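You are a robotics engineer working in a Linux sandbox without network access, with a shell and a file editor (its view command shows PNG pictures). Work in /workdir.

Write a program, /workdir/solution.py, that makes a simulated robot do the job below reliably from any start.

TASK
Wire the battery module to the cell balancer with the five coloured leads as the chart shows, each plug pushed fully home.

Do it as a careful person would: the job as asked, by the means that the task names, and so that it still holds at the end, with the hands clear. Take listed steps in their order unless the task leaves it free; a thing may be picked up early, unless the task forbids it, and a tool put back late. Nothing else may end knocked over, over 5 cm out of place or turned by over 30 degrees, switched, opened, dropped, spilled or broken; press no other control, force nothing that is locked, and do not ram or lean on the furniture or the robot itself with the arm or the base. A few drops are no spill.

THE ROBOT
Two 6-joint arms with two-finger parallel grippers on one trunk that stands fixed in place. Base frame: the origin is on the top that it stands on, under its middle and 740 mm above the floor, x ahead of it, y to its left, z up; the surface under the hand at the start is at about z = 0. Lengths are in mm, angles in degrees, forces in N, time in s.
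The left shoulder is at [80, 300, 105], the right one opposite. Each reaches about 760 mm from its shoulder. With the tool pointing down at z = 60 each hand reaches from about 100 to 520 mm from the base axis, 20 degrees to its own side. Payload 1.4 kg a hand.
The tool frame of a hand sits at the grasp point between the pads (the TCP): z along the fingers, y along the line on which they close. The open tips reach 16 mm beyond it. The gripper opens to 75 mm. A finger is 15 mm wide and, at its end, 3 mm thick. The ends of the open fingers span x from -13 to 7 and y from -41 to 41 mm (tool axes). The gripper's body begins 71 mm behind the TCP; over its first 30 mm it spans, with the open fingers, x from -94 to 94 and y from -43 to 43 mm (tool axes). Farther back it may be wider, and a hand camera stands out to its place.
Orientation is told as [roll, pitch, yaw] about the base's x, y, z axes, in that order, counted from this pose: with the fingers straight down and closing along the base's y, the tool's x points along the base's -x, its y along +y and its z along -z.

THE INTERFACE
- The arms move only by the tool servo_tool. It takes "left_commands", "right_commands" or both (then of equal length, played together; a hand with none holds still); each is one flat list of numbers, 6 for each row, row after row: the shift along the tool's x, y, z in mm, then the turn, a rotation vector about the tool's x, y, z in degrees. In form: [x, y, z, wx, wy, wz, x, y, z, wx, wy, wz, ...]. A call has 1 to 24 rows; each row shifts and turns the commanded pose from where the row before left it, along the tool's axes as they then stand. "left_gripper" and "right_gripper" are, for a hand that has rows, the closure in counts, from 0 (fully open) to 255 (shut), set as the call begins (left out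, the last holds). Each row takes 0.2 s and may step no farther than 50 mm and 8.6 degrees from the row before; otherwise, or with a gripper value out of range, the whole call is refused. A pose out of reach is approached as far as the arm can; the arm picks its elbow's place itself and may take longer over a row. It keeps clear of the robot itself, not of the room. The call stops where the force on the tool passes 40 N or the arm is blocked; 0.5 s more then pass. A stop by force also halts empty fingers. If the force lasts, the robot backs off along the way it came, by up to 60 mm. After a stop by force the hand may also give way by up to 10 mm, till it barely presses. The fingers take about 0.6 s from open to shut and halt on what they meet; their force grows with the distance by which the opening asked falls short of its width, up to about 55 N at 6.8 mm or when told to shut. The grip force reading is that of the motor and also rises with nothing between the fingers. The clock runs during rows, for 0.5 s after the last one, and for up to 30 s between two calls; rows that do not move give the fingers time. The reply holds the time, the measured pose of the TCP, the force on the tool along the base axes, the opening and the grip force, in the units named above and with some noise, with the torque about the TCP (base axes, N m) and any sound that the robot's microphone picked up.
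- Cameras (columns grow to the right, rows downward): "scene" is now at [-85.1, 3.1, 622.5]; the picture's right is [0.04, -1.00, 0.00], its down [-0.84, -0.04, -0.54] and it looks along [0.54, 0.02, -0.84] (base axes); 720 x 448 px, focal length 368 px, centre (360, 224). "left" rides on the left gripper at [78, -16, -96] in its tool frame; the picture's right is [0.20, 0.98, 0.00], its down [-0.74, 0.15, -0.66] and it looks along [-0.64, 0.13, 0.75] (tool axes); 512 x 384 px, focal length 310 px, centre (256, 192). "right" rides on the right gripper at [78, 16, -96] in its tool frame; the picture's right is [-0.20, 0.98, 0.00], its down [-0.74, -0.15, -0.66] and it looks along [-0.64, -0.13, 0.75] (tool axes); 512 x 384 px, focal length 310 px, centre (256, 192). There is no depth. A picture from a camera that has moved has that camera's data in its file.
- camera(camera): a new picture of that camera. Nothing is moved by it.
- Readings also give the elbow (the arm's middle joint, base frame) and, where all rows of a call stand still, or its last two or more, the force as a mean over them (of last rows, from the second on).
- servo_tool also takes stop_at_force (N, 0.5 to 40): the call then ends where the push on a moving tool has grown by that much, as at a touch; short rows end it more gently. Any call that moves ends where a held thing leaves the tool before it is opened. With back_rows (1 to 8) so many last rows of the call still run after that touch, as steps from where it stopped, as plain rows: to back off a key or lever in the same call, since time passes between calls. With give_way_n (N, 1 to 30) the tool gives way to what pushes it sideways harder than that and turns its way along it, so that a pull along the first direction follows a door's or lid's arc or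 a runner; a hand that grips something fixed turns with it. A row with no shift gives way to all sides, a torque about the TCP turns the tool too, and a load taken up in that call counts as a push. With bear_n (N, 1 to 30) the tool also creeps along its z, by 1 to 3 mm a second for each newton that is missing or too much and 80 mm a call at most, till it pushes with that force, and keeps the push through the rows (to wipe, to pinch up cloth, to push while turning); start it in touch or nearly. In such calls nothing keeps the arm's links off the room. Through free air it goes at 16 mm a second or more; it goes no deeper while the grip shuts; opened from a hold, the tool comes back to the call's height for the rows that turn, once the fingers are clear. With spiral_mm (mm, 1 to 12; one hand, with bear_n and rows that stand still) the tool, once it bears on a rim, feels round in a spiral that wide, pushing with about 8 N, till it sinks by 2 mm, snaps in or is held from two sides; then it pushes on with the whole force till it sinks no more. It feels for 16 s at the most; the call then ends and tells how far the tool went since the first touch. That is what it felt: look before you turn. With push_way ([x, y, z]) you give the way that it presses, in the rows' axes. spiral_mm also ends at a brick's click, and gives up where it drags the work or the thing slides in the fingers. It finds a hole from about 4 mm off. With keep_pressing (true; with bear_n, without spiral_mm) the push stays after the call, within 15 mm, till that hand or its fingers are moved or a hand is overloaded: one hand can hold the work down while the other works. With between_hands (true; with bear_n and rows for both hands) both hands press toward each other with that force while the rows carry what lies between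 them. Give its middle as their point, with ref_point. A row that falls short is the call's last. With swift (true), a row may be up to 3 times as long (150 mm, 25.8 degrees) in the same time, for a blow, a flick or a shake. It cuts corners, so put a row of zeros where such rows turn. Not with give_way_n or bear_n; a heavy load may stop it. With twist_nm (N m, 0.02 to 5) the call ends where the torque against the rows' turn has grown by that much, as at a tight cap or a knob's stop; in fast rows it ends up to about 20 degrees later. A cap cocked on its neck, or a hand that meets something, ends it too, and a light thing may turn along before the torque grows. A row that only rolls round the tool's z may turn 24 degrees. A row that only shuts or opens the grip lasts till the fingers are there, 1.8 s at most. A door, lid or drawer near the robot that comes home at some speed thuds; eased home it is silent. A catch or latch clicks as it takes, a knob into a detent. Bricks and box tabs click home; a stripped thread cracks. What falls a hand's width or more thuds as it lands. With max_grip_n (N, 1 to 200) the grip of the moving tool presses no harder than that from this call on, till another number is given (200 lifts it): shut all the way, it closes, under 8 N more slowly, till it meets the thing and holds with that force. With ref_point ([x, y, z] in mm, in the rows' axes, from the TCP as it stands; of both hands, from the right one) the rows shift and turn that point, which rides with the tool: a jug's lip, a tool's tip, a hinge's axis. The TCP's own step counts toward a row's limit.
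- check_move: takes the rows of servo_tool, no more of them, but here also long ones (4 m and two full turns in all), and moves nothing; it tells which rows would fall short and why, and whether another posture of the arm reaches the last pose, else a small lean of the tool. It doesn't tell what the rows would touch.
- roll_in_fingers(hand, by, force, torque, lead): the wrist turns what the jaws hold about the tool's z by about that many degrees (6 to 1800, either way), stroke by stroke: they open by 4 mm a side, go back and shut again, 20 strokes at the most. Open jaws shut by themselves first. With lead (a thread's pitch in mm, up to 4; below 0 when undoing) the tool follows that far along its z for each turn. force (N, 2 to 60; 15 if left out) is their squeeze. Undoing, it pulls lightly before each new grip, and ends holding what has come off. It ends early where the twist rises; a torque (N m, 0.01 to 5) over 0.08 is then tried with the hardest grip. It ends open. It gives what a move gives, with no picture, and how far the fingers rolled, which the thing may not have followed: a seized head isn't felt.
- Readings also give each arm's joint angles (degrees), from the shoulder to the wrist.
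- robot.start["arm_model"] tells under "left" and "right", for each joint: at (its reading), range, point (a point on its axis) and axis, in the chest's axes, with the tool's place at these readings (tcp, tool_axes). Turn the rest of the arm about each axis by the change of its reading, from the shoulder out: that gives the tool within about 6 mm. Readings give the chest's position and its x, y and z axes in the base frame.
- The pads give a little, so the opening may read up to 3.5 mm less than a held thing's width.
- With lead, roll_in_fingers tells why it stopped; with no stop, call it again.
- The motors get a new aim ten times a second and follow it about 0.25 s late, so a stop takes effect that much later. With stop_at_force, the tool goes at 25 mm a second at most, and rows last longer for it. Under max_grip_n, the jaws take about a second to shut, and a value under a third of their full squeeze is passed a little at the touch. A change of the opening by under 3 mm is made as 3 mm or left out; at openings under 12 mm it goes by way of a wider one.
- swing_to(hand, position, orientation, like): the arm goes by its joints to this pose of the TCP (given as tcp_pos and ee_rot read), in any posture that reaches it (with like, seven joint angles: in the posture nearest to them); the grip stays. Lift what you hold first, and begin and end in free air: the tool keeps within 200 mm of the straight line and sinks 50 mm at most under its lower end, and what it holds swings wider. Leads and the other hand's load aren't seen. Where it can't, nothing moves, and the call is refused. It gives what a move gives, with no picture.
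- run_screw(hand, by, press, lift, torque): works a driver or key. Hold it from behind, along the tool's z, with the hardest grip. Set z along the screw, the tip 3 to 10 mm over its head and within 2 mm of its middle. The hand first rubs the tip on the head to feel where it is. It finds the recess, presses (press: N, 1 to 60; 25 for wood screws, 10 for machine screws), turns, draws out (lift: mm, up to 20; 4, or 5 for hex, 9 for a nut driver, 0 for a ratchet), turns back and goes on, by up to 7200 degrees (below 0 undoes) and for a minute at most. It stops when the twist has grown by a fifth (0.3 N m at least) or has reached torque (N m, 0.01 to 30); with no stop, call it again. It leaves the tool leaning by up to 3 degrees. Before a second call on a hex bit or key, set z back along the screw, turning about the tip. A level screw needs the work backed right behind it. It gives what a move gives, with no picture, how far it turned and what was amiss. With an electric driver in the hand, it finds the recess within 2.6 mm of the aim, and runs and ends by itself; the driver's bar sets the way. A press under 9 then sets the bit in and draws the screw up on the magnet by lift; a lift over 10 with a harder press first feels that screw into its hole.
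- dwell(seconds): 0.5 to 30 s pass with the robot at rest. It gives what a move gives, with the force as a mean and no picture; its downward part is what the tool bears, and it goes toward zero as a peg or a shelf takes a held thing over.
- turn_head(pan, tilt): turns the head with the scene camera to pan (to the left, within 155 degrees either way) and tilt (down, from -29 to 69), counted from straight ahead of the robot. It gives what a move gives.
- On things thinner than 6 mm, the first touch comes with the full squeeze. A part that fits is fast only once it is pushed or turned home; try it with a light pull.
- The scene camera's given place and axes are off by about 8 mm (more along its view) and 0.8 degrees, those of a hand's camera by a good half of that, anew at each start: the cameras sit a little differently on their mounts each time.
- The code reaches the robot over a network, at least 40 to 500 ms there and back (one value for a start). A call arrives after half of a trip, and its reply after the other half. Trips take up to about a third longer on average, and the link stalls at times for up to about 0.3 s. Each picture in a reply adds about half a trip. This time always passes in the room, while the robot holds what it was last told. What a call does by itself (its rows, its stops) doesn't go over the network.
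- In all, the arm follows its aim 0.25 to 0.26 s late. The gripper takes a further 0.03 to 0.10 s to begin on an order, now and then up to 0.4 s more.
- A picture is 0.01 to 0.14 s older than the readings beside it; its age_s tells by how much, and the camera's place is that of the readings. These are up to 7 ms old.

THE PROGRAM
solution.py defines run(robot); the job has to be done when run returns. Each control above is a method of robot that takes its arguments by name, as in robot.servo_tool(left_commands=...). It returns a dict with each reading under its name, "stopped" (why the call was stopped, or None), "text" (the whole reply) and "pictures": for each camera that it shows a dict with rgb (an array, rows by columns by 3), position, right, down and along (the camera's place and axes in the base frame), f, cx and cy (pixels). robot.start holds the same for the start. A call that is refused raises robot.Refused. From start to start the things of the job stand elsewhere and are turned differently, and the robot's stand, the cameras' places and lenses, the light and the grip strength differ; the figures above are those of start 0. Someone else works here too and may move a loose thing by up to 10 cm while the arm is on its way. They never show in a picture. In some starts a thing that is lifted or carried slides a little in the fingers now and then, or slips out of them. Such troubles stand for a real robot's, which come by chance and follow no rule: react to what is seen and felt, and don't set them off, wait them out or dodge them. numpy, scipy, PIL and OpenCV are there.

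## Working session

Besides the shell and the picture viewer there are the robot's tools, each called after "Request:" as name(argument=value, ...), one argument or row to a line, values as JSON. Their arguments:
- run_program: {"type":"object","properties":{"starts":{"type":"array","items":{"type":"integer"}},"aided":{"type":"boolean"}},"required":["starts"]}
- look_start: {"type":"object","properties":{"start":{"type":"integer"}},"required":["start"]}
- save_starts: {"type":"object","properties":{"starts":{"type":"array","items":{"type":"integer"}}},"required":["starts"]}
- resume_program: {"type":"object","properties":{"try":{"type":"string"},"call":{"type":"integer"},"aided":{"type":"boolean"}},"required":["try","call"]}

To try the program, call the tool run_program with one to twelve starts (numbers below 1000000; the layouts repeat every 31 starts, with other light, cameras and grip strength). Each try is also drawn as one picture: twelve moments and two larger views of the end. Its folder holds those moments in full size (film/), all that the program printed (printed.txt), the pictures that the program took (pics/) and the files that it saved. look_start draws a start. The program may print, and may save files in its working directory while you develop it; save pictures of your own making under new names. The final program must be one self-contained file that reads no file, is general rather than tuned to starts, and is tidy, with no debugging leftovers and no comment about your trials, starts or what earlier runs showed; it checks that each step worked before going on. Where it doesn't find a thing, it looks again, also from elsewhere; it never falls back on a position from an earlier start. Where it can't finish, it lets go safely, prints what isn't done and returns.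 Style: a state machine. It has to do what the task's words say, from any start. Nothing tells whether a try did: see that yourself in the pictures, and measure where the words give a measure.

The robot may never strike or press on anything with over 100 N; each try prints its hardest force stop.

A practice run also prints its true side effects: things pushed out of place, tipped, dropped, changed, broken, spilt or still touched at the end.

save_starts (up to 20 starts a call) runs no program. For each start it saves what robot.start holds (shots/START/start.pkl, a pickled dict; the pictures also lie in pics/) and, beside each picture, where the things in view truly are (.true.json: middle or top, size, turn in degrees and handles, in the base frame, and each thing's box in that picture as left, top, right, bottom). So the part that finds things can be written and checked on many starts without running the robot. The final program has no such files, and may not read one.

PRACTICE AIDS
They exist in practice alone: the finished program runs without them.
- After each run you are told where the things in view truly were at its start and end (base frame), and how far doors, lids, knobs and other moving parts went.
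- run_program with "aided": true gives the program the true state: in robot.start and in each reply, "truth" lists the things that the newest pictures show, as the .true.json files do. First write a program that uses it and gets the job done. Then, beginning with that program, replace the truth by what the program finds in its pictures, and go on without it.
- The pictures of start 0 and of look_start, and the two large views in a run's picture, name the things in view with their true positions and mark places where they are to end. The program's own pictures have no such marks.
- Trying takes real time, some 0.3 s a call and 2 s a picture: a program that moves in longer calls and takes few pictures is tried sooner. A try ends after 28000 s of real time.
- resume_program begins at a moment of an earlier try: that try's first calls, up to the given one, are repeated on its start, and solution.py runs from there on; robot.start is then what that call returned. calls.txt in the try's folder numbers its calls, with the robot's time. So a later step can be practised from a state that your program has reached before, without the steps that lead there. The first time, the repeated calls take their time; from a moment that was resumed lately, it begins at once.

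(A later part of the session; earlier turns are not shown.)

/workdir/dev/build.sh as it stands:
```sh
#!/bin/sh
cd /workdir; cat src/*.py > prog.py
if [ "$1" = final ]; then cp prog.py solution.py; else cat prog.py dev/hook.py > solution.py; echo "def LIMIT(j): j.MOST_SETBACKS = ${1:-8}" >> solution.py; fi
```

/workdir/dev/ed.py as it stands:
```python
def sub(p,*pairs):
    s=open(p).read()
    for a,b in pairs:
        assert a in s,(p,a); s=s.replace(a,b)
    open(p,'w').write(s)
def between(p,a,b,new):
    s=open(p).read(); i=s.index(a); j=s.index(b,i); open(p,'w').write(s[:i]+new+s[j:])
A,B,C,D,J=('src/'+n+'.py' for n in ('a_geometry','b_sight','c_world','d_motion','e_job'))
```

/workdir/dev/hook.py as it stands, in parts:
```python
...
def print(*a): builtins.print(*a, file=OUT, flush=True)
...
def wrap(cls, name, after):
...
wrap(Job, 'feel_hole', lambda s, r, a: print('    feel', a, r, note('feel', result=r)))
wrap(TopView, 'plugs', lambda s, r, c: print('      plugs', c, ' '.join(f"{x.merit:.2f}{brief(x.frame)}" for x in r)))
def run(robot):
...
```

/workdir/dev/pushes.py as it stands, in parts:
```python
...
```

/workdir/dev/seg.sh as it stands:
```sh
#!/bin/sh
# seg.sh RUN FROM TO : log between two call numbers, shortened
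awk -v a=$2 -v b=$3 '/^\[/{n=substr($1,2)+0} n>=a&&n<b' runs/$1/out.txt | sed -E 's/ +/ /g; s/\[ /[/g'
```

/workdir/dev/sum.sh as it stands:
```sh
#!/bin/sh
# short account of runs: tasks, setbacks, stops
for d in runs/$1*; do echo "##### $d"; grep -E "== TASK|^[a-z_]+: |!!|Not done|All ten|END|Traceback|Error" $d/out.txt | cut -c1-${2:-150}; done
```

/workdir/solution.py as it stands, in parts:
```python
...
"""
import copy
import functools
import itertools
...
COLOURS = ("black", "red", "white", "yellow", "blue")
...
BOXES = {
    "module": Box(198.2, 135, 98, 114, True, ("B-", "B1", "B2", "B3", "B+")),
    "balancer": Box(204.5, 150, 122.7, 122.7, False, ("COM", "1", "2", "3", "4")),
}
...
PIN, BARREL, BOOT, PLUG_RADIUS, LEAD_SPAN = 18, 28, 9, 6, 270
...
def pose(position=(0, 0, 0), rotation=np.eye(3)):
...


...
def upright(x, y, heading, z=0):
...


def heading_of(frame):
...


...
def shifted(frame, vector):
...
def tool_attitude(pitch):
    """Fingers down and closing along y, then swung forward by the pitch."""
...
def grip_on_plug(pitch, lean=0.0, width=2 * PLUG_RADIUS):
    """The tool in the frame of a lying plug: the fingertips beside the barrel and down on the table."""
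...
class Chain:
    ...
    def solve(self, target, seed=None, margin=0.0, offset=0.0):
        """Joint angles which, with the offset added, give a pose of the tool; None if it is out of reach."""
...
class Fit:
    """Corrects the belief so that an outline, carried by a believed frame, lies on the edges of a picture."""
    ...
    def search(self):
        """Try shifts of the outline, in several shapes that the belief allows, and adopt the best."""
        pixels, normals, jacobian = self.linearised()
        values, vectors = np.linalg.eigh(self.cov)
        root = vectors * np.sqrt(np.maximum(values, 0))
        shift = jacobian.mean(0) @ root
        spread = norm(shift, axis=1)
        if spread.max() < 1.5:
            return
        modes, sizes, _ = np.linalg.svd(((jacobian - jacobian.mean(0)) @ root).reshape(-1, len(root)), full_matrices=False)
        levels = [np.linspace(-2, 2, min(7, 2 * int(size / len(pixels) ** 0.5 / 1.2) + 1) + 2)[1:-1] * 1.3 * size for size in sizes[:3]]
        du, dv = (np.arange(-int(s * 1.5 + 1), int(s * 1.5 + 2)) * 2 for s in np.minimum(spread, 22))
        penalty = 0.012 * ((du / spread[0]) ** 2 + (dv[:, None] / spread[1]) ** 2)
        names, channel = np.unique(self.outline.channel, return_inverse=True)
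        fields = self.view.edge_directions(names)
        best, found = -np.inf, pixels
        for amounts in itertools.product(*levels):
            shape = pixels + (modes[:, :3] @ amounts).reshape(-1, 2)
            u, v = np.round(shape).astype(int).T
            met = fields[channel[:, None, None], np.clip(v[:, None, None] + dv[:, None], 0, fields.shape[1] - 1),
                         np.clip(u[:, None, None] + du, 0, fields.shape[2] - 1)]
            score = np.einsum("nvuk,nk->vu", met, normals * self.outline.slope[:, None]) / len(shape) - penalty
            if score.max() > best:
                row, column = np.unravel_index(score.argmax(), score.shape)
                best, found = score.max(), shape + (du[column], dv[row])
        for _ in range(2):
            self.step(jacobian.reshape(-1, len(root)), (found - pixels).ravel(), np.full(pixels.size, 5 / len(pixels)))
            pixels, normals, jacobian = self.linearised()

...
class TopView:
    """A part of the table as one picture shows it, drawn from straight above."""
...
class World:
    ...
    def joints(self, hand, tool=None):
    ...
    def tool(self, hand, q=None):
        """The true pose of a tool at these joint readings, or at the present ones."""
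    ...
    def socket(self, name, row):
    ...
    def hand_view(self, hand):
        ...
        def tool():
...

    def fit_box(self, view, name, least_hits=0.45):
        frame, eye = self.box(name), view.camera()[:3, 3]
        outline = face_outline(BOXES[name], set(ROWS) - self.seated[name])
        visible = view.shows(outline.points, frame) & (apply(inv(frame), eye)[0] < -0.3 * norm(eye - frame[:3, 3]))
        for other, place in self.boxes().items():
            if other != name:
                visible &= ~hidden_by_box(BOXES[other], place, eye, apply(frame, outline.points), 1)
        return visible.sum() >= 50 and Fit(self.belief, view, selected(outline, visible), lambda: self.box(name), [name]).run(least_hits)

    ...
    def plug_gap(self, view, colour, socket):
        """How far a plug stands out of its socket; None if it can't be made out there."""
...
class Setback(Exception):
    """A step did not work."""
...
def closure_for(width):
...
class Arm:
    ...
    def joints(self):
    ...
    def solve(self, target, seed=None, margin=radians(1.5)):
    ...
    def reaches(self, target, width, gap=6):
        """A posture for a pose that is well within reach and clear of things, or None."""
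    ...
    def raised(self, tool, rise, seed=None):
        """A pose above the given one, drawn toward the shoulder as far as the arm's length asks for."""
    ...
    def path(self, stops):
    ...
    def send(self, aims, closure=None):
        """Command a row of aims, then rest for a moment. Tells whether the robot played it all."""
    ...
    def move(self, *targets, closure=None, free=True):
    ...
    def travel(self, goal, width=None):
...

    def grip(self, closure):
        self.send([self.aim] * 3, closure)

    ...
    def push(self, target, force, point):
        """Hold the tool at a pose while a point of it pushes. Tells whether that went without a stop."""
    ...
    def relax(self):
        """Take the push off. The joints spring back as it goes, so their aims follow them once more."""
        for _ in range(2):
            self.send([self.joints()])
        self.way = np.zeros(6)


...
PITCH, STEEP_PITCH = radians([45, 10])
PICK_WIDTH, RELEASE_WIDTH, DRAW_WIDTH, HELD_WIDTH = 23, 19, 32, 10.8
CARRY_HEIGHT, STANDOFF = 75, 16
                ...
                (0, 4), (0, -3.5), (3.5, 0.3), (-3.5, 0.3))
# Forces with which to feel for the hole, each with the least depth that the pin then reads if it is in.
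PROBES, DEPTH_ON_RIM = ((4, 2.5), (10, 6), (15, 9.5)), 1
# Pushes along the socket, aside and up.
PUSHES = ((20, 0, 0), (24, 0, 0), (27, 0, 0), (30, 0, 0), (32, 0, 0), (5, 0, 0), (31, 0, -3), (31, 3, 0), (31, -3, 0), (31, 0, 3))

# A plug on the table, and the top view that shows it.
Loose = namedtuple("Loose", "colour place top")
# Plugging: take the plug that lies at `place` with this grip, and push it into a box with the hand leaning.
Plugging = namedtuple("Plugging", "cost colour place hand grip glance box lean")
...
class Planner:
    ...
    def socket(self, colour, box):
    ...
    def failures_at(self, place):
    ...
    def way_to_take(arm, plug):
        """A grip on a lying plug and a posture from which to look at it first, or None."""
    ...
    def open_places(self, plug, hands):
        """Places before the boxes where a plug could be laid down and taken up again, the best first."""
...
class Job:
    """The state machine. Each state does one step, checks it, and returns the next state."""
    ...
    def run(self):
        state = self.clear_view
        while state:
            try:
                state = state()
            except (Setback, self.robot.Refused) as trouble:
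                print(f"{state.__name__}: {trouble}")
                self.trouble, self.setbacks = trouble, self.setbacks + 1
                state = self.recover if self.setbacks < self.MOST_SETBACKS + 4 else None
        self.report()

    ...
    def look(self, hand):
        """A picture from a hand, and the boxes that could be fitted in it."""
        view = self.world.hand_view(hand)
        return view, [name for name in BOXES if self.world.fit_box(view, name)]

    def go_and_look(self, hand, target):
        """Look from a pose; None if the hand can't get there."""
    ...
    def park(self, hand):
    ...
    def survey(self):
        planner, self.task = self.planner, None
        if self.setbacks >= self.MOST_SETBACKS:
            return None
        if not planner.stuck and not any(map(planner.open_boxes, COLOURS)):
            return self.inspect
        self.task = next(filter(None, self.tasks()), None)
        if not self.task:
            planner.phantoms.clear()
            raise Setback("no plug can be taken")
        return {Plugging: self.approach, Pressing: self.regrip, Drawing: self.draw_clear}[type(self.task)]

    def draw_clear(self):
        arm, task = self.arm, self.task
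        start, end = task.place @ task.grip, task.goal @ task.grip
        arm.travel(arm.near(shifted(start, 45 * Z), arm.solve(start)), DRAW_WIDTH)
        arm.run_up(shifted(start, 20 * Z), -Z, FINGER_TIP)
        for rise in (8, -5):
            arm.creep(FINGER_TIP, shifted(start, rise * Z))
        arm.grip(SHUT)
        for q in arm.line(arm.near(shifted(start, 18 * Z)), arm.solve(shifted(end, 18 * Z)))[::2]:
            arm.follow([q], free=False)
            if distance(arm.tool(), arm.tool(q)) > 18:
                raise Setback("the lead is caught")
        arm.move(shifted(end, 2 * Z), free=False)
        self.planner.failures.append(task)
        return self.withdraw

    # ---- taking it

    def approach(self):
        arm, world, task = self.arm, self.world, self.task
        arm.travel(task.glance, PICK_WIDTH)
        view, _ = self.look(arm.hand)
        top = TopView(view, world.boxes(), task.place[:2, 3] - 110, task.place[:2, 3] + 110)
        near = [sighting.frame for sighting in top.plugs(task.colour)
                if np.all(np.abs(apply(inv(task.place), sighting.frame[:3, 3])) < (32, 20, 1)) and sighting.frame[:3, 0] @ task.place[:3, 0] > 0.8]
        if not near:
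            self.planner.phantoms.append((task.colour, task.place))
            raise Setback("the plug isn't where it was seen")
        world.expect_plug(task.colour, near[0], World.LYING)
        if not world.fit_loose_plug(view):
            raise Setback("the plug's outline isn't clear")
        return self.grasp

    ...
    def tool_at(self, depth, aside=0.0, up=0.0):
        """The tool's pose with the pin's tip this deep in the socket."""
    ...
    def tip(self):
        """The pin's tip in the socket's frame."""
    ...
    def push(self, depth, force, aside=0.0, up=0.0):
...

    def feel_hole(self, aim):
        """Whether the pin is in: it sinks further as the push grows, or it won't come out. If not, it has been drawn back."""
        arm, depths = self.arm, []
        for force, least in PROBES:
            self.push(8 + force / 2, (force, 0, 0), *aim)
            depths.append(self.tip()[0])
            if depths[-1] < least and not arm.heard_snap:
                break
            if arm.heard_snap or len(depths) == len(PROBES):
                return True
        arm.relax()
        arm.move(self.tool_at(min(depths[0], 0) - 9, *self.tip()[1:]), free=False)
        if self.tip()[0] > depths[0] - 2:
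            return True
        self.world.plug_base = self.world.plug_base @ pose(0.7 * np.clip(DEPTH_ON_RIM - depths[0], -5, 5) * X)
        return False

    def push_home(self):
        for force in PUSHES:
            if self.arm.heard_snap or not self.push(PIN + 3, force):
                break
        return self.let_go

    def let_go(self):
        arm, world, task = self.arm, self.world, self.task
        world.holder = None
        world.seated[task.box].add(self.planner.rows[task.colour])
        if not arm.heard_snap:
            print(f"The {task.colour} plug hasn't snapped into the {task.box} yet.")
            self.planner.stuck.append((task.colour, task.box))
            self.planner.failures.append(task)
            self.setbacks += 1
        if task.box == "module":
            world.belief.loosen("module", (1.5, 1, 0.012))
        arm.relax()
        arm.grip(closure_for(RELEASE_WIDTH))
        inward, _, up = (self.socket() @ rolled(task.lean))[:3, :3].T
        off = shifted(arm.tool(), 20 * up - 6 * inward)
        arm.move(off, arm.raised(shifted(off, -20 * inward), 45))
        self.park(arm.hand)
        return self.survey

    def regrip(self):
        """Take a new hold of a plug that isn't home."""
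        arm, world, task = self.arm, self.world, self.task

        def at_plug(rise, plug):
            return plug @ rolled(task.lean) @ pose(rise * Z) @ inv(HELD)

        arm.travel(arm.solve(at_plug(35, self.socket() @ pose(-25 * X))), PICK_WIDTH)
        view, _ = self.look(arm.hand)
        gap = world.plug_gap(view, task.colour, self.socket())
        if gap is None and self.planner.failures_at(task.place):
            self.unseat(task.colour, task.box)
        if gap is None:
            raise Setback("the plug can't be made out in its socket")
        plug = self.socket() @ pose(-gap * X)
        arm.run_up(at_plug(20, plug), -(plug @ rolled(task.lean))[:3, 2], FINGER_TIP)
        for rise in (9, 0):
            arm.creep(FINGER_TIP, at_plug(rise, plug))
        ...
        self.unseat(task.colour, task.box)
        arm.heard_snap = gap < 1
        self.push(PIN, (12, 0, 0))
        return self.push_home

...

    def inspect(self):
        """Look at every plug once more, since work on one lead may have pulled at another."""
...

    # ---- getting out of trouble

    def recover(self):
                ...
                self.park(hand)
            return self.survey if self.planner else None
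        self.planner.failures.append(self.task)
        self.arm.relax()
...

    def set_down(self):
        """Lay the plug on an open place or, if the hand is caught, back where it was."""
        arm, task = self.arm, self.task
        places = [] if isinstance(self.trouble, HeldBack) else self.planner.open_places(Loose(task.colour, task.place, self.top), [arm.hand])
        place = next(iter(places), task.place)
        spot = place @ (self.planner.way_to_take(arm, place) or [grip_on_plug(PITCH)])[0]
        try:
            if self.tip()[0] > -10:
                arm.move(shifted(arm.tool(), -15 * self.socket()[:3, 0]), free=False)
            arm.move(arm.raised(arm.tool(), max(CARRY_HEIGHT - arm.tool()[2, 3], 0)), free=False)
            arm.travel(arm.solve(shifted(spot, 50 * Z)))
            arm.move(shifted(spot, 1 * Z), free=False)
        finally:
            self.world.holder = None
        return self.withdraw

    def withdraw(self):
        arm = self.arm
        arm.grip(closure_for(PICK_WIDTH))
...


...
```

```bash
cd /workdir && cat > tmp/edit2.py <<'EOF'
import sys; sys.path.insert(0,'dev')
from ed import *
sub(A,('import copy\n','import contextlib\nimport copy\n'))
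sub(D,('''        """Take the push off. The joints spring back as it goes, so their aims follow them once more."""
        for _ in range(2):
            self.send([self.joints()])
''','''        self.send([self.joints()])
'''),
('''    def grip(self, closure):''','''    def felt(self):
        return norm(self.world.readings[self.hand + "_contact_force"])

    def grip(self, closure):'''))
sub(C,('''    def fit_box(self, view, name, least_hits=0.45):
''','''    def fit_box(self, view, name, least_hits=0.45):
        """Whether the face of a box could be fitted; None if too little of it is in sight."""
'''),
('''        return visible.sum() >= 50 and Fit(''','''        if visible.sum() < 50:
            return None
        return Fit('''))
between(J,'# Forces with which to feel','# Pushes along','''# Forces with which to feel for the hole. A pin that is in sinks by GIVE between them; one on the rim reads DEPTH_ON_RIM.
PROBES, GIVE, DEPTH_ON_RIM = (4, 10), 3.5, 1
''')
sub(J,('PUSHES = ((20, 0, 0),','PUSHES = ((15, 0, 0), (20, 0, 0),'),
('''(31, 0, 3))
''','''(31, 0, 3))
MOST_FELT = 37.5
# A plug that stands out by less than the first gap is home, by less than the second it is past its snap.
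HOME_GAP, SNAP_GAP = 0.7, 2.5
'''),
('''                state = self.recover if self.setbacks < self.MOST_SETBACKS + 4 else None
''','''                state = self.recover if self.setbacks < self.MOST_SETBACKS + 4 else self.give_up
'''),
('''        """A picture from a hand, and the boxes that could be fitted in it."""
        view = self.world.hand_view(hand)
        return view, [name for name in BOXES if self.world.fit_box(view, name)]
''','''        """A picture from a hand, and the boxes that should be in it but are not."""
        view = self.world.hand_view(hand)
        return view, [name for name in BOXES if self.world.fit_box(view, name) is False]
'''),
('''        view, _ = self.look(arm.hand)
        top = TopView(view''','''        view, missed = self.look(arm.hand)
        if missed and not self.planner.failures_at(task.place):
            raise Setback(f"the {missed[0]} isn't where it was seen")
        top = TopView(view'''),
('''        if self.setbacks >= self.MOST_SETBACKS:
            return None
''','''        if self.setbacks >= self.MOST_SETBACKS:
            return self.give_up
'''),
('''        arm.relax()
        arm.grip(closure_for(RELEASE_WIDTH))''','''        for _ in range(2):
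            arm.relax()
        arm.grip(closure_for(RELEASE_WIDTH))'''),
('''        arm.heard_snap = gap < 1
        self.push(PIN, (12, 0, 0))
''','''        self.planner.failures.append(task)
        arm.heard_snap = gap < SNAP_GAP
        self.push(PIN - gap + 4, (22 if arm.heard_snap else 10, 0, 0))
'''),
('''            self.planner.failures.append(task)
            self.setbacks += 1
''','''            self.setbacks += 1
'''),
('''        return self.survey if self.planner else None
''','''        return self.survey if self.planner else None
''') if 0 else ('            return self.survey if self.planner else None','            return self.survey if self.planner else self.study_bench'))
between(J,'    def feel_hole','    def let_go','''    def feel_hole(self, aim):
        """Whether the pin is in: it sinks further as the push grows, or it won't come out. If not, it has been drawn back."""
        arm, depths = self.arm, []
        for force in PROBES:
            self.push(8 + force / 2, (force, 0, 0), *aim)
            depths.append(self.tip()[0])
            if depths[0] < DEPTH_ON_RIM:
                break
        if arm.heard_snap or (depths[-1] - depths[0] > GIVE and depths[-1] > 9):
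            return True
        arm.move(self.tool_at(min(depths[0], 3) - 11, *np.clip(self.tip()[1:], -2.5, 2.5)), free=False)
        if self.tip()[0] > depths[0] - 2:
            return True
        self.world.plug_base = self.world.plug_base @ pose(0.7 * np.clip(DEPTH_ON_RIM - depths[0], -5, 5) * X)
        return False

    def push_home(self):
        """Push harder step by step until the plug snaps in, and then once more."""
        most = np.inf
        for force, aside, up in PUSHES:
            force, snapped = min(force, most), self.arm.heard_snap
            if not self.push(min(PIN + 3, self.tip()[0] + 5), (force, aside, up)):
                if self.tip()[0] < 5:
                    raise Setback("the push was stopped, and the pin has come out")
                break
            if snapped:
                break
            most = force + MOST_FELT - self.arm.felt()
        return self.let_go

''')
between(J,'    def inspect','    # ---- getting out','''    def gaps_in(self, box):
        """For each colour, how far its plug stands out of a box in the pictures that show it; nothing if no hand can look."""
        world, gaps = self.world, []
        for arm in sorted(self.arms.values(), key=lambda arm: -arm.side * world.box(box)[1, 3]):
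            for aside in (35, -35, 0) if len(gaps) < 2 else ():
                view = self.go_and_look(arm.hand, world.box(box) @ pose((-45, aside, 135), tool_attitude(STEEP_PITCH)))
                if view:
                    gaps.append([world.plug_gap(view, colour, self.planner.socket(colour, box)) for colour in COLOURS])
            self.park(arm.hand)
        return {colour: [gap for gap in seen if gap is not None] for colour, seen in zip(COLOURS, zip(*gaps))}

    def inspect(self):
        """Look at every plug once more, since work on one lead may have pulled at another."""
        planner = self.planner
        for box in BOXES:
            for colour, gaps in self.gaps_in(box).items():
                pressings = len(planner.failures_at(planner.socket(colour, box)))
                if (np.median(gaps) if gaps else SNAP_GAP) > min(HOME_GAP * (1 + pressings), SNAP_GAP + 0.1):
                    print(f"The {colour} plug doesn't look home in the {box}.")
                    planner.stuck.append((colour, box))
        self.setbacks += bool(planner.stuck)
        return self.survey if planner.stuck else None

''')
between(J,'    def set_down','    def withdraw','''    def set_down(self):
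        """Lay the plug on an open place or, if the hand is caught, back where it was."""
        arm, task = self.arm, self.task
        places = [] if isinstance(self.trouble, HeldBack) else self.planner.open_places(Loose(task.colour, task.place, self.top), [arm.hand])
        place = next(iter(places), task.place)
        spot = upright(*place[:2, 3], heading_of(place), PLUG_RADIUS) @ (self.planner.way_to_take(arm, place) or [grip_on_plug(PITCH)])[0]
        with contextlib.suppress(Setback):
            if self.tip()[0] > -10:
                arm.move(shifted(arm.tool(), -15 * self.socket()[:3, 0]), free=False)
            arm.move(arm.raised(arm.tool(), max(CARRY_HEIGHT - arm.tool()[2, 3], 0)), free=False)
            arm.travel(arm.solve(shifted(spot, 50 * Z)))
        below = shifted(arm.tool(), (spot[2, 3] + 1 - arm.tool()[2, 3]) * Z)
        self.world.holder = None
        if arm.reaches(below, PICK_WIDTH, 0) is not None:
            arm.move(below, free=False)
        return self.withdraw

''')
sub(J,('''        self.park(arm.hand)
        return self.survey


def run''','''        self.park(arm.hand)
        return self.survey

    def give_up(self):
        self.world.holder = None
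        for hand, arm in self.arms.items():
            with contextlib.suppress(Setback, self.robot.Refused):
                arm.grip(closure_for(PICK_WIDTH))
                self.park(hand)


def run'''))
sub('dev/hook.py',("wrap(TopView, 'plugs'","wrap(Job, 'gaps_in', lambda s, r, b: print('gaps:', b, ' '.join(f'{c[:3]}{np.array(g)}' for c, g in r.items())))\nwrap(TopView, 'plugs'"))
EOF
python3 tmp/edit2.py && sh dev/build.sh 10 && cat >> solution.py <<'EOF'
_ph = Job.push_home
SKIP = [1, 3]
def push_home(s):
    n = sum(map(len, s.world.seated.values()))
    if n in SKIP and not s.arm.heard_snap: SKIP.remove(n); return s.let_go
    return _ph(s)
Job.push_home = push_home
EOF
python3 -c "import solution"; rm -f out.txt
```

```text
(no output)
```

Request:
run_program(
  starts=[6,9,2,12],
  aided=true,
)

```text
start 6: the program ran to its end; ended at 661 s after 407 calls; force stops 1, the hardest at 40 N; side effects: none; picture: runs/016_start6/film.png
truly, at the start (base frame, mm): black balance lead middle [207.0, 124.0, 2.0]; black banana plug middle [317.0, 133.0, 6.0], turned -104.0 degrees; black banana plug middle [300.0, 65.0, 6.0], turned -104.0 degrees; white balance lead middle [232.0, -160.0, 2.0]; white banana plug middle [333.0, -116.0, 6.0], turned -86.0 degrees; white banana plug middle [338.0, -186.0, 6.0], turned -86.0 degrees; yellow balance lead middle [340.0, 255.0, 2.0]; yellow banana plug middle [418.0, 333.0, 6.0], turned -64.0 degrees; yellow banana plug middle [449.0, 270.0, 6.0], turned -64.0 degrees; blue balance lead middle [368.0, -277.0, 2.0]; blue banana plug middle [477.0, -287.0, 6.0], turned -114.0 degrees; blue banana plug middle [449.0, -351.0, 6.0], turned -114.0 degrees; red balance lead middle [201.0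, -24.0, 2.0]; red banana plug middle [299.0, 24.0, 6.0], turned -82.0 degrees; red banana plug middle [309.0, -45.0, 6.0], turned -82.0 degrees; tapped module middle [481.0, 81.0, 57.0], turned -92.0 degrees
truly, at the end (base frame, mm): black balance lead middle [343.0, 20.0, 28.0]; black banana plug middle [406.0, 151.0, 40.0], turned -92.0 degrees; black banana plug middle [410.0, -70.0, 40.0], turned -90.0 degrees; white balance lead middle [325.0, -2.0, 18.0]; white banana plug middle [405.0, 117.0, 40.0], turned -91.0 degrees; white banana plug middle [410.0, -104.0, 40.0], turned -90.0 degrees; yellow balance lead middle [338.0, 95.0, 11.0]; yellow banana plug middle [404.0, 83.0, 40.0], turned -92.0 degrees; yellow banana plug middle [390.0, 204.0, 6.0], turned -20.0 degrees; blue balance lead middle [346.0, -94.0, 33.0]; blue banana plug middle [403.0, 49.0, 40.0], turned -91.0 degrees; blue banana plug middle [410.0, -172.0, 40.0], turned -90.0 degrees; red balance lead middle [364.0, -104.0, 34.0]; red banana plug middle [402.0, 15.0, 40.0], turned -92.0 degrees; red banana plug middle [409.0, -206.0, 40.0], turned 90.0 degrees
seated 9 setbacks 10

start 9: the program ran to its end; ended at 1003 s after 577 calls; force stops 4, the hardest at 40 N; side effects: none; picture: runs/016_start9/film.png
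truly, at the start (base frame, mm): black balance lead middle [206.0, 185.0, 4.0]; black banana plug middle [312.0, 212.0, 6.0], turned -94.0 degrees; black banana plug middle [307.0, 143.0, 6.0], turned -95.0 degrees; white balance lead middle [248.0, -53.0, 4.0]; white banana plug middle [321.0, -15.0, 6.0], turned -54.0 degrees; white banana plug middle [363.0, -71.0, 6.0], turned -54.0 degrees; yellow balance lead middle [243.0, 402.0, 2.0]; yellow banana plug middle [350.0, 378.0, 6.0], turned -122.0 degrees; yellow banana plug middle [313.0, 318.0, 6.0], turned -122.0 degrees; blue balance lead middle [146.0, -81.0, 3.0]; blue banana plug middle [255.0, -68.0, 6.0], turned -102.0 degrees; blue banana plug middle [241.0, -136.0, 6.0], turned -102.0 degrees; red balance lead middle [278.0, 135.0, 2.0]; red banana plug middle [387.0, 146.0, 6.0], turned -103.0 degrees; red banana plug middle [372.0, 78.0, 6.0], turned -103.0 degrees; tapped module middle [516.0, 175.0, 57.0], turned -83.0 degrees
truly, at the end (base frame, mm): black balance lead middle [339.0, 102.0, 36.0]; black banana plug middle [431.0, 233.0, 40.0], turned -82.0 degrees; black banana plug middle [410.0, 30.0, 40.0], turned -90.0 degrees; white balance lead middle [305.0, 26.0, 22.0]; white banana plug middle [345.0, -42.0, 6.0], turned 12.0 degrees; white banana plug middle [410.0, -4.0, 40.0], turned -90.0 degrees; yellow balance lead middle [302.0, 184.0, 30.0]; yellow banana plug middle [437.0, 165.0, 40.0], turned -83.0 degrees; yellow banana plug middle [344.0, 281.0, 6.0], turned 132.0 degrees; blue balance lead middle [336.0, 38.0, 28.0]; blue banana plug middle [444.0, 132.0, 40.0], turned -83.0 degrees; blue banana plug middle [410.0, -72.0, 40.0], turned -90.0 degrees; red balance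 lead middle [309.0, 96.0, 13.0]; red banana plug middle [448.0, 98.0, 40.0], turned -83.0 degrees; red banana plug middle [357.0, 52.0, 7.0], turned -79.0 degrees
seated 7 setbacks 10

start 2: the program ran to its end; ended at 853 s after 542 calls; force stops 2, the hardest at 41 N; side effects: none; picture: runs/016_start2/film.png
truly, at the start (base frame, mm): black balance lead middle [273.0, 57.0, 2.0]; black banana plug middle [380.0, 79.0, 6.0], turned -97.0 degrees; black banana plug middle [372.0, 10.0, 6.0], turned -97.0 degrees; white balance lead middle [248.0, -161.0, 2.0]; white banana plug middle [358.0, -160.0, 6.0], turned -108.0 degrees; white banana plug middle [336.0, -227.0, 6.0], turned -108.0 degrees; yellow balance lead middle [291.0, 280.0, 2.0]; yellow banana plug middle [400.0, 260.0, 6.0], turned -119.0 degrees; yellow banana plug middle [366.0, 199.0, 6.0], turned -119.0 degrees; blue balance lead middle [348.0, -304.0, 2.0]; blue banana plug middle [462.0, -313.0, 6.0], turned -122.0 degrees; blue banana plug middle [425.0, -372.0, 6.0], turned -122.0 degrees; red balance lead middle [230.0, -101.0, 4.0]; red banana plug middle [324.0, -42.0, 6.0], turned -77.0 degrees; red banana plug middle [339.0, -110.0, 6.0], turned -75.0 degrees; tapped module middle [524.0, 23.0, 57.0], turned -85.0 degrees
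truly, at the end (base frame, mm): black balance lead middle [336.0, -12.0, 18.0]; black banana plug middle [441.0, 83.0, 40.0], turned -85.0 degrees; black banana plug middle [410.0, -120.0, 40.0], turned -90.0 degrees; white balance lead middle [408.0, -31.0, 33.0]; white banana plug middle [444.0, 50.0, 40.0], turned 95.0 degrees; white banana plug middle [410.0, -154.0, 40.0], turned -90.0 degrees; yellow balance lead middle [364.0, -96.0, 31.0]; yellow banana plug middle [447.0, 16.0, 40.0], turned -85.0 degrees; yellow banana plug middle [410.0, -188.0, 40.0], turned -90.0 degrees; blue balance lead middle [342.0, -256.0, 21.0]; blue banana plug middle [457.0, -312.0, 6.0], turned -121.0 degrees; blue banana plug middle [410.0, -222.0, 40.0], turned -91.0 degrees; red balance lead middle [342.0, -149.0, 19.0]; red banana plug middle [453.0, -52.0, 40.0], turned -85.0 degrees; red banana plug middle [410.0, -256.0, 40.0], turned -91.0 degrees
seated 9 setbacks 10

start 12: the program ran to its end; ended at 638 s after 414 calls; force stops 0; side effects: none; picture: runs/016_start12/film.png
truly, at the start (base frame, mm): black balance lead middle [251.0, 89.0, 2.0]; black banana plug middle [358.0, 113.0, 6.0], turned -96.0 degrees; black banana plug middle [351.0, 43.0, 6.0], turned -96.0 degrees; white balance lead middle [247.0, -98.0, 3.0]; white banana plug middle [355.0, -121.0, 6.0], turned -120.0 degrees; white banana plug middle [318.0, -183.0, 6.0], turned -120.0 degrees; yellow balance lead middle [296.0, 249.0, 2.0]; yellow banana plug middle [404.0, 271.0, 6.0], turned -97.0 degrees; yellow banana plug middle [395.0, 202.0, 6.0], turned -97.0 degrees; blue balance lead middle [298.0, -354.0, 2.0]; blue banana plug middle [361.0, -263.0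, 6.0], turned -53.0 degrees; blue banana plug middle [403.0, -319.0, 6.0], turned -53.0 degrees; red balance lead middle [260.0, -52.0, 3.0]; red banana plug middle [346.0, -8.0, 6.0], turned -82.0 degrees; red banana plug middle [375.0, -45.0, 6.0], turned -75.0 degrees; tapped module middle [525.0, 81.0, 57.0], turned -84.0 degrees
truly, at the end (base frame, mm): black balance lead middle [351.0, 56.0, 23.0]; black banana plug middle [441.0, 140.0, 40.0], turned -84.0 degrees; black banana plug middle [410.0, -70.0, 40.0], turned -90.0 degrees; white balance lead middle [369.0, 7.0, 24.0]; white banana plug middle [445.0, 106.0, 40.0], turned -83.0 degrees; white banana plug middle [410.0, -104.0, 40.0], turned -91.0 degrees; yellow balance lead middle [362.0, -38.0, 32.0]; yellow banana plug middle [448.0, 72.0, 40.0], turned -84.0 degrees; yellow banana plug middle [410.0, -138.0, 40.0], turned 89.0 degrees; blue balance lead middle [367.0, -57.0, 35.0]; blue banana plug middle [452.0, 39.0, 40.0], turned 96.0 degrees; blue banana plug middle [410.0, -172.0, 40.0], turned -91.0 degrees; red balance lead middle [366.0, 38.0, 12.0]; red banana plug middle [455.0, 5.0, 40.0], turned -84.0 degrees; red banana plug middle [403.0, -64.0, 6.0], turned -157.0 degrees
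seated 9 setbacks 10
```

```bash
cd /workdir && sh dev/sum.sh 016 120 | sed 's/  == TASK //; s/cover //'
```

```text
##### runs/016_start12
Plugg black 0.0 (362 112 6 h-7) left module lean 30 cost 8
Plugg red 0.0 (352 -4 6 h7) left module lean -15 cost 10
Press red 0.0 (458 9 40 h6) left module lean -15 cost 10
Plugg black 0.0 (357 39 6 h-23) left balancer lean 0 cost 1
Plugg white 0.0 (320 -185 6 h-30) right balancer lean -30 cost 7
Press white 0.0 (417 -101 40 h0) left balancer lean 0 cost 0
Plugg white 0.0 (363 -125 6 h-38) right module lean 0 cost -1
grasp: the fingers don't have the barrel
Plugg white 0.0 (359 -167 6 h-68) right module lean 0 cost -3
carry: a pose is out of reach
Plugg white 0.0 (316 -220 6 h-75) left module lean 30 cost 26
Plugg blue 0.0 (409 -311 6 h38) right balancer lean -42 cost 5
Plugg blue 0.0 (364 -248 6 h-7) right module lean -30 cost 11
Plugg yellow 0.0 (410 276 6 h0) left module lean 15 cost -7
Plugg yellow 0.0 (398 196 6 h45) left balancer lean 0 cost -3
survey: no plug can be taken
survey: no plug can be taken
survey: no plug can be taken
survey: no plug can be taken
survey: no plug can be taken
survey: no plug can be taken
Not done: red lead to the balancer
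END t 637.6 cpu 39 setbacks 10
##### runs/016_start2
Plugg black 0.0 (390 86 6 h0) left module lean 15 cost 2
Plugg red 0.0 (334 -34 6 h15) left module lean -15 cost 14
Press red 0.0 (465 -44 40 h5) left module lean -15 cost 10
Plugg black 0.0 (384 14 6 h-7) left balancer lean 0 cost 5
Plugg white 0.0 (349 -225 6 h-23) right balancer lean -42 cost 11
Press white 0.0 (421 -148 40 h-0) left balancer lean 0 cost 0
Plugg white 0.0 (370 -157 6 h-30) right module lean -15 cost 5
enter: the pin didn't find the hole
Drawi white 0.0 (294 -206 6 h-165) right DRAW to (256 -166 6 h-30) cost 85
Plugg white 0.0 (242 -162 6 h-98) left module lean 0 cost 15
carry: the hand is held back
Plugg white 0.0 (293 -137 6 h-23) right module lean -15 cost 6
Plugg red 1.9 (359 -123 6 h-23) right balancer lean -42 cost 26
Plugg yellow 0.0 (406 263 6 h-30) left module lean 0 cost -14
Plugg yellow 0.0 (377 199 6 h68) right balancer lean -42 cost 30
      !! stop stopped in row 2 (right hand): the force on the tool passed its limit at 41 N (the readings are from after
Press yellow 0.0 (419 -182 40 h-0) left balancer lean -15 cost 10
Plugg blue 0.0 (432 -373 6 h-30) right balancer lean -42 cost 0
      !! stop stopped in row 2 (right hand): the force on the tool passed its limit at 41 N (the readings are from after
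Press blue 0.0 (420 -216 40 h-0) left balancer lean -15 cost 10
survey: no plug can be taken
survey: no plug can be taken
survey: no plug can be taken
survey: no plug can be taken
Not done: blue lead to the module
END t 853.0 cpu 44 setbacks 10
##### runs/016_start6
Plugg black 0.0 (328 132 6 h-15) right module lean 0 cost 14
Plugg red 0.0 (308 26 6 h7) left module lean 0 cost 1
Press red 0.0 (418 12 40 h-2) right module lean 0 cost 0
Plugg black 0.0 (309 63 6 h-23) left balancer lean 0 cost 1
approach: the plug's outline isn't clear
Plugg black 0.0 (311 63 6 h-23) right balancer lean -15 cost 412
Plugg white 0.0 (350 -190 6 h0) right balancer lean -30 cost 6
Press white 0.0 (423 -108 40 h-1) left balancer lean 0 cost 0
Drawi blue 0.0 (366 -229 6 h-11) right DRAW to (258 -208 6 h-20) cost 128
Plugg blue 0.0 (373 -309 6 h-23) right balancer lean -42 cost 5
      !! stop stopped in row 2 (right hand): the force on the tool passed its limit at 40 N (the readings are from after
Press blue 0.0 (422 -177 40 h-1) left balancer lean 0 cost 0
Plugg yellow 0.0 (443 335 6 h23) left module lean 30 cost 0
Plugg red 1.5 (335 -49 6 h68) right balancer lean -42 cost 16
Plugg white 0.8 (363 -97 6 h53) right module lean 0 cost 1
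Plugg blue 0.0 (252 -156 6 h82) right module lean 0 cost -6
survey: no plug can be taken
survey: no plug can be taken
survey: no plug can be taken
survey: no plug can be taken
survey: no plug can be taken
survey: no plug can be taken
Not done: yellow lead to the balancer
END t 661.3 cpu 56 setbacks 10
##### runs/016_start9
Plugg black 0.0 (312 212 6 h0) left module lean 42 cost 7
Plugg black 0.0 (308 131 6 h-30) left balancer lean 0 cost -8
Press black 0.0 (413 27 40 h0) left balancer lean 0 cost 0
Plugg red 0.0 (392 140 6 h-15) left module lean 0 cost 11
      !! stop stopped in row 2 (left hand): the force on the tool passed its limit at 40 N (the readings are from after 
Plugg white 0.0 (363 -69 6 h38) right balancer lean 0 cost -4
Press white 0.0 (412 -7 40 h0) left balancer lean 0 cost 0
Plugg white 0.0 (325 -15 6 h23) right module lean 15 cost 20
approach: the plug's outline isn't clear
Plugg white 0.0 (323 -15 6 h23) left module lean 30 cost 424
approach: the plug isn't where it was seen
Plugg blue 0.0 (286 -50 6 h-15) right module lean 0 cost 4
Plugg blue 0.0 (238 -124 6 h-98) left balancer lean 0 cost 10
Plugg red 0.2 (394 68 6 h7) left balancer lean 0 cost 2
carry: the hand is held back
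Plugg red 0.5 (390 62 6 h7) right balancer lean -30 cost 419
carry: the hand is held back
Drawi red 2.0 (355 45 6 h11) right DRAW to (213 120 6 h18) cost 812
draw_clear: the lead is caught
Plugg yellow 0.0 (350 373 6 h-30) left module lean 30 cost -6
enter: the pin didn't find the hole
Plugg yellow 0.0 (365 325 6 h-23) left module lean 30 cost -3
      !! stop stopped in row 2 (left hand): the force on the tool passed its limit at 40 N (the readings are from after 
      !! stop stopped in row 2 (left hand): the force on the tool passed its limit at 40 N (the readings are from after 
push_home: the push was stopped, and the pin has come out
Plugg yellow 0.0 (370 412 6 h-15) left module lean 30 cost -8
      !! stop stopped in row 2 (left hand): the force on the tool passed its limit at 40 N (the readings are from after 
Not done: red lead to the balancer, white lead to the module, yellow lead to the balancer, yellow lead to the module
END t 1002.9 cpu 41 setbacks 10
```

```bash
cd /workdir && python3 dev/pushes.py 016 | cut -c1-330
```

```text
runs/016_start12
bla lm 30 |4: 9/6 6,1 |10: 17/13 13,1 |15: 21/16 21,3 * |20: 24/18 23,0 |24: 25/18 25,-2
red lm-15 |4: 11/6 7,2 |10: 18/12 11,0
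red lm-15 |10: 19/12 14,4 |15: 22/13 19,4 * |20: 26/17 20,2 |24: 28/17 27,3
bla lb  0 |4: 9/7 8,7 |10: 18/14 12,3 * |15: 24/18 19,6 |20: 26/18 23,5
whi rb-30 |4: 3/-0 9,-2 |10: 4/-0 17,-4 MISS |4: 8/7 7,-4 |10: 15/13 12,1
whi lb  0 |10: 19/13 13,6 |15: 21/14 18,4 |20: 23/14 20,3 * |24: 28/18 22,0 |27: 29/18 27,6
whi rm  0
whi rm  0
whi lm 30 |4: 8/6 7,2 |10: 15/12 12,2 |15: 18/14 21,3 * |20: 23/18 24,2 |24: 23/18 25,-2
blu rb-42 |4: 12/12 5,-1 |10: 14/14 9,-2 MISS |4: 10/12 6,-0 |10: 15/17 9,-1 * |15: 17/18 20,-3 |20: 18/18 27,-4
blu rm-30 |4: 13/-44 6,-6 |10: 17/-41 12,-8 * |15: 22/-37 19,-7 |20: 23/-37 23,-8
yel lm 15 |4: 10/5 6,3 |10: 18/12 11,4 * |15: 24/18 19,5 |20: 26/18 22,0
yel lb  0 |4: 11/-49 7,7 |10: 19/-42 12,7 |15: 22/-41 19,7 * |20: 28/-37 20,2 |24: 29/-37 27,9
runs/016_start2
bla lm 15 |4: 9/8 6,1 |10: 14/12 15,1 * |15: 20/18 16,-2 |20: 22/18 24,0
red lm-15 |4: 10/6 8,4 |10: 17/12 12,1
red lm-15 |10: 17/12 14,5 |15: 20/13 21,5 |20: 22/13 24,4 * |24: 27/18 25,2 |27: 28/18 30,4
bla lb  0 |4: 10/7 7,5 |10: 17/13 11,3 |15: 22/17 19,6 * |20: 25/18 22,5 |24: 26/18 26,4
whi rb-42 |4: 12/9 5,2 |10: 17/14 12,-3
whi lb  0 |10: 18/14 9,-2 |15: 21/15 17,5 * |20: 26/18 24,9 |24: 28/18 22,-2
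whi rm-15 |4: 2/-1 8,-3 |10: 3/-1 18,-9 MISS |4: 2/-1 7,-0 |10: 3/-0 18,-7 MISS |4: 1/-0 10,-7 |10: 2/-0 17,-8 MISS |4: 1/-0 11,-5 |10: 3/-0 18,-7 MISS |4: 5/4 12,-7 |10: 8/5 18,-8 MISS |4: -2/-0 10,-6 MISS |4: 0/-0 10,-6 MISS |4: 1/-1 12,-7 MISS |4: 11/10 2,2 |10: 13/11 11,-1 MISS |4: -2/-1 9,-3 MISS |4: 0/-0 13,-10 MISS |4: 1/
draw
whi lm  0
whi rm-15 |4: 14/-44 6,-6 |10: 20/-39 10,-0 * |15: 23/-37 20,-8 |20: 24/-37 24,-7
red rb-42 |4: 10/8 7,-2 |10: 15/13 13,-2 |15: 20/17 18,-2 * |20: 22/18 31,-10 |24: 22/18 34,-9
yel lm  0 |4: 9/6 8,3 |10: 17/13 13,1 |15: 20/14 20,3 * |20: 24/18 20,-0 |24: 26/18 30,3
yel rb-42 |4: 10/9 8,-4 |10: 15/13 13,-3 |15: 17/14 27,-10 |20: 17/14 32,-9 |24: 18/14 33,-7 STOP |27: 12/11 1,3
yel lb-15 |10: 21/12 13,8 |15: 25/14 18,7 * |20: 31/18 14,-6 |24: 32/18 21,1
blu rb-42 |4: 10/7 7,-3 |10: 17/14 11,-4 |15: 18/14 31,-10 STOP
blu lb-15 |10: 19/12 13,8 * |15: 28/18 16,6 |20: 30/18 22,6
runs/016_start6
bla rm  0 |4: 8/6 8,-11 |10: 17/13 10,-0 |15: 20/14 20,-11 |20: 23/15 23,-4 * |24: 27/18 28,-7 |27: 28/18 32,-6
red lm  0 |4: 11/10 7,3 |10: 16/14 12,3
red rm  0 |10: 19/15 10,1 * |15: 23/18 17,-3 |20: 24/18 21,-1
bla lb  0
bla rb-15 |4: 12/9 5,-0 |10: 18/13 12,-4 * |15: 24/18 18,-1 |20: 25/18 22,-1
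whi rb-30 |4: 11/7 6,-4 |10: 18/13 10,-5
whi lb  0 |10: 19/14 9,-3 |15: 21/14 18,6 * |20: 26/18 19,1 |24: 27/18 25,4
draw
blu rb-42 |4: 11/7 4,-3 |10: 17/13 8,-4 |15: 20/16 21,-5 |20: 21/16 27,-12 |24: 21/16 32,-10 |27: 22/16 33,-11 STOP |30: 15/12 0,2
blu lb  0 |10: 19/14 9,2 * |15: 25/18 16,3 |20: 27/18 23,10
yel lm 30 |4: 2/1 10,3 |10: 3/1 18,3 MISS |4: 12/12 3,-0 |10: 15/14 10,4 * |15: 19/17 12,3 |20: 21/18 22,4
red rb-42 |4: 9/-46 7,-1 |10: 13/-43 13,-3 |15: 16/-41 23,-3 |20: 19/-38 24,-3 * |24: 20/-38 35,-11
whi rm  0 |4: 8/7 7,-2 |10: 15/13 13,-5 |15: 18/14 18,-5 * |20: 24/18 25,-10 |24: 24/18 25,-2
blu rm  0 |4: 11/6 6,-3 |10: 18/12 11,-4 |15: 22/14 20,-6 * |20: 27/18 21,-6 |24: 28/18 25,-5
runs/016_start9
bla lm 42 |4: 2/-1 11,-1 |10: 3/-1 19,-0 MISS |4: 7/6 8,1 |10: 14/12 13,1 |15: 17/13 22,1 * |20: 22/17 24,0 |24: 22/17 29,2
bla lb  0 |4: 11/7 6,1 |10: 18/13 13,4
bla lb  0 |10: 19/14 13,5 * |15: 25/18 17,4 |20: 26/18 21,4
red lm  0 |4: 3/-0 15,4 |10: 5/-0 22,4 MISS |4: 4/2 13,2 |10: 5/2 25,6 MISS |4: 3/3 14,5 |10: 13/11 18,7 |15: 15/12 25,6 |20: 17/13 31,8 |24: 18/13 35,6 * STOP |30: 18/17 -1,-1
whi rb  0 |4: 13/11 6,-4 |10: 18/15 11,-4
whi lb  0 * |22: 26/18 23,3 |15: 25/18 15,2
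whi rm 15
whi lm 30
blu rm  0 |4: 9/7 9,-7 |10: 17/13 14,-7 * |15: 23/18 19,-6 |20: 25/18 24,-9
blu lb  0 |4: 9/6 7,5 |10: 16/12 11,1 |15: 18/13 22,7 * |20: 26/18 20,-1 |24: 26/18 26,5
red lb  0
red rb-30
draw
yel lm 30 |4: -1/-4 18,5 MISS |4: -0/-4 18,4 MISS |4: 3/-1 15,5 |10: 4/-1 24,8 MISS |4: -4/-6 23,7 MISS |4: 2/-2 16,6 |10: 6/-0 17,-0 MISS |4: -3/-7 20,6 MISS |4: 5/-0 11,2 |10: 6/-0 21,0 MISS |4: 2/-1 18,8 |10: 4/-0 25,9 MISS |4: 2/0 14,2 |10: 3/0 21,3 MISS |4: -9/-12 27,6 MISS |4: 4/-0 10,-0 |10: 5/-0 21,4 MISS |4: 4/-0 16,2 |
yel lm 30 |4: -2/-6 21,6 MISS |4: -3/-7 20,6 MISS |4: 5/0 11,1 |10: 6/0 21,4 MISS |4: -10/-14 28,8 MISS |4: -8/-14 22,5 MISS |4: -4/-11 22,7 MISS STOP |4: 1/-1 0,-1 |10: 4/-0 19,0 MISS |4: -13/-17 30,8 |15: 4/-1 16,-3 |20: 7/-0 32,-1 STOP |24: 0/-3 0,-2
yel lm 30 |4: -2/-4 19,6 MISS |4: 0/-4 18,5 MISS |4: 3/0 13,3 |10: 4/0 21,6 MISS |4: -4/-6 20,7 MISS |4: 10/6 9,6 |10: 17/12 14,5 |15: 20/14 24,8 STOP |20: 19/15 -0,-0
```

```bash
cd /workdir && grep -nE "^\[|TASK" runs/016_start9/out.txt | grep -A9 "TASK.*yellow" | head -24 | cut -c1-110; sh dev/seg.sh 016_start9 316 340 | cut -c1-170 | grep -v "plugs \|fit\[" | head -50
```

```text
552:  == TASK Plugg yellow cover 0.0 (350 373 6 h-30) left module lean 30 cost -6
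553:[304] t=582.9 approach
560:[306] t=589.9 grasp
568:[312] t=600.6 carry
575:[315] t=608.0 enter
740:[418] t=747.8 recover
741:[419] t=749.0 set_down
746:[423] t=758.7 withdraw
749:[426] t=767.8 survey
755:  == TASK Plugg yellow cover 0.0 (365 325 6 h-23) left module lean 30 cost -3
756:[427] t=767.8 approach
763:[429] t=774.4 grasp
771:[435] t=785.4 carry
778:[438] t=792.1 enter
887:[504] t=885.5 push_home
893:[507] t=889.5 recover
894:[508] t=890.7 set_down
899:[512] t=899.8 withdraw
902:[515] t=908.2 survey
908:  == TASK Plugg yellow cover 0.0 (370 412 6 h-15) left module lean 30 cost -8
909:[516] t=908.2 approach
915:[518] t=914.2 grasp
923:[524] t=925.3 carry
930:[527] t=931.4 enter
```

View /workdir/runs/016_start9/film.png

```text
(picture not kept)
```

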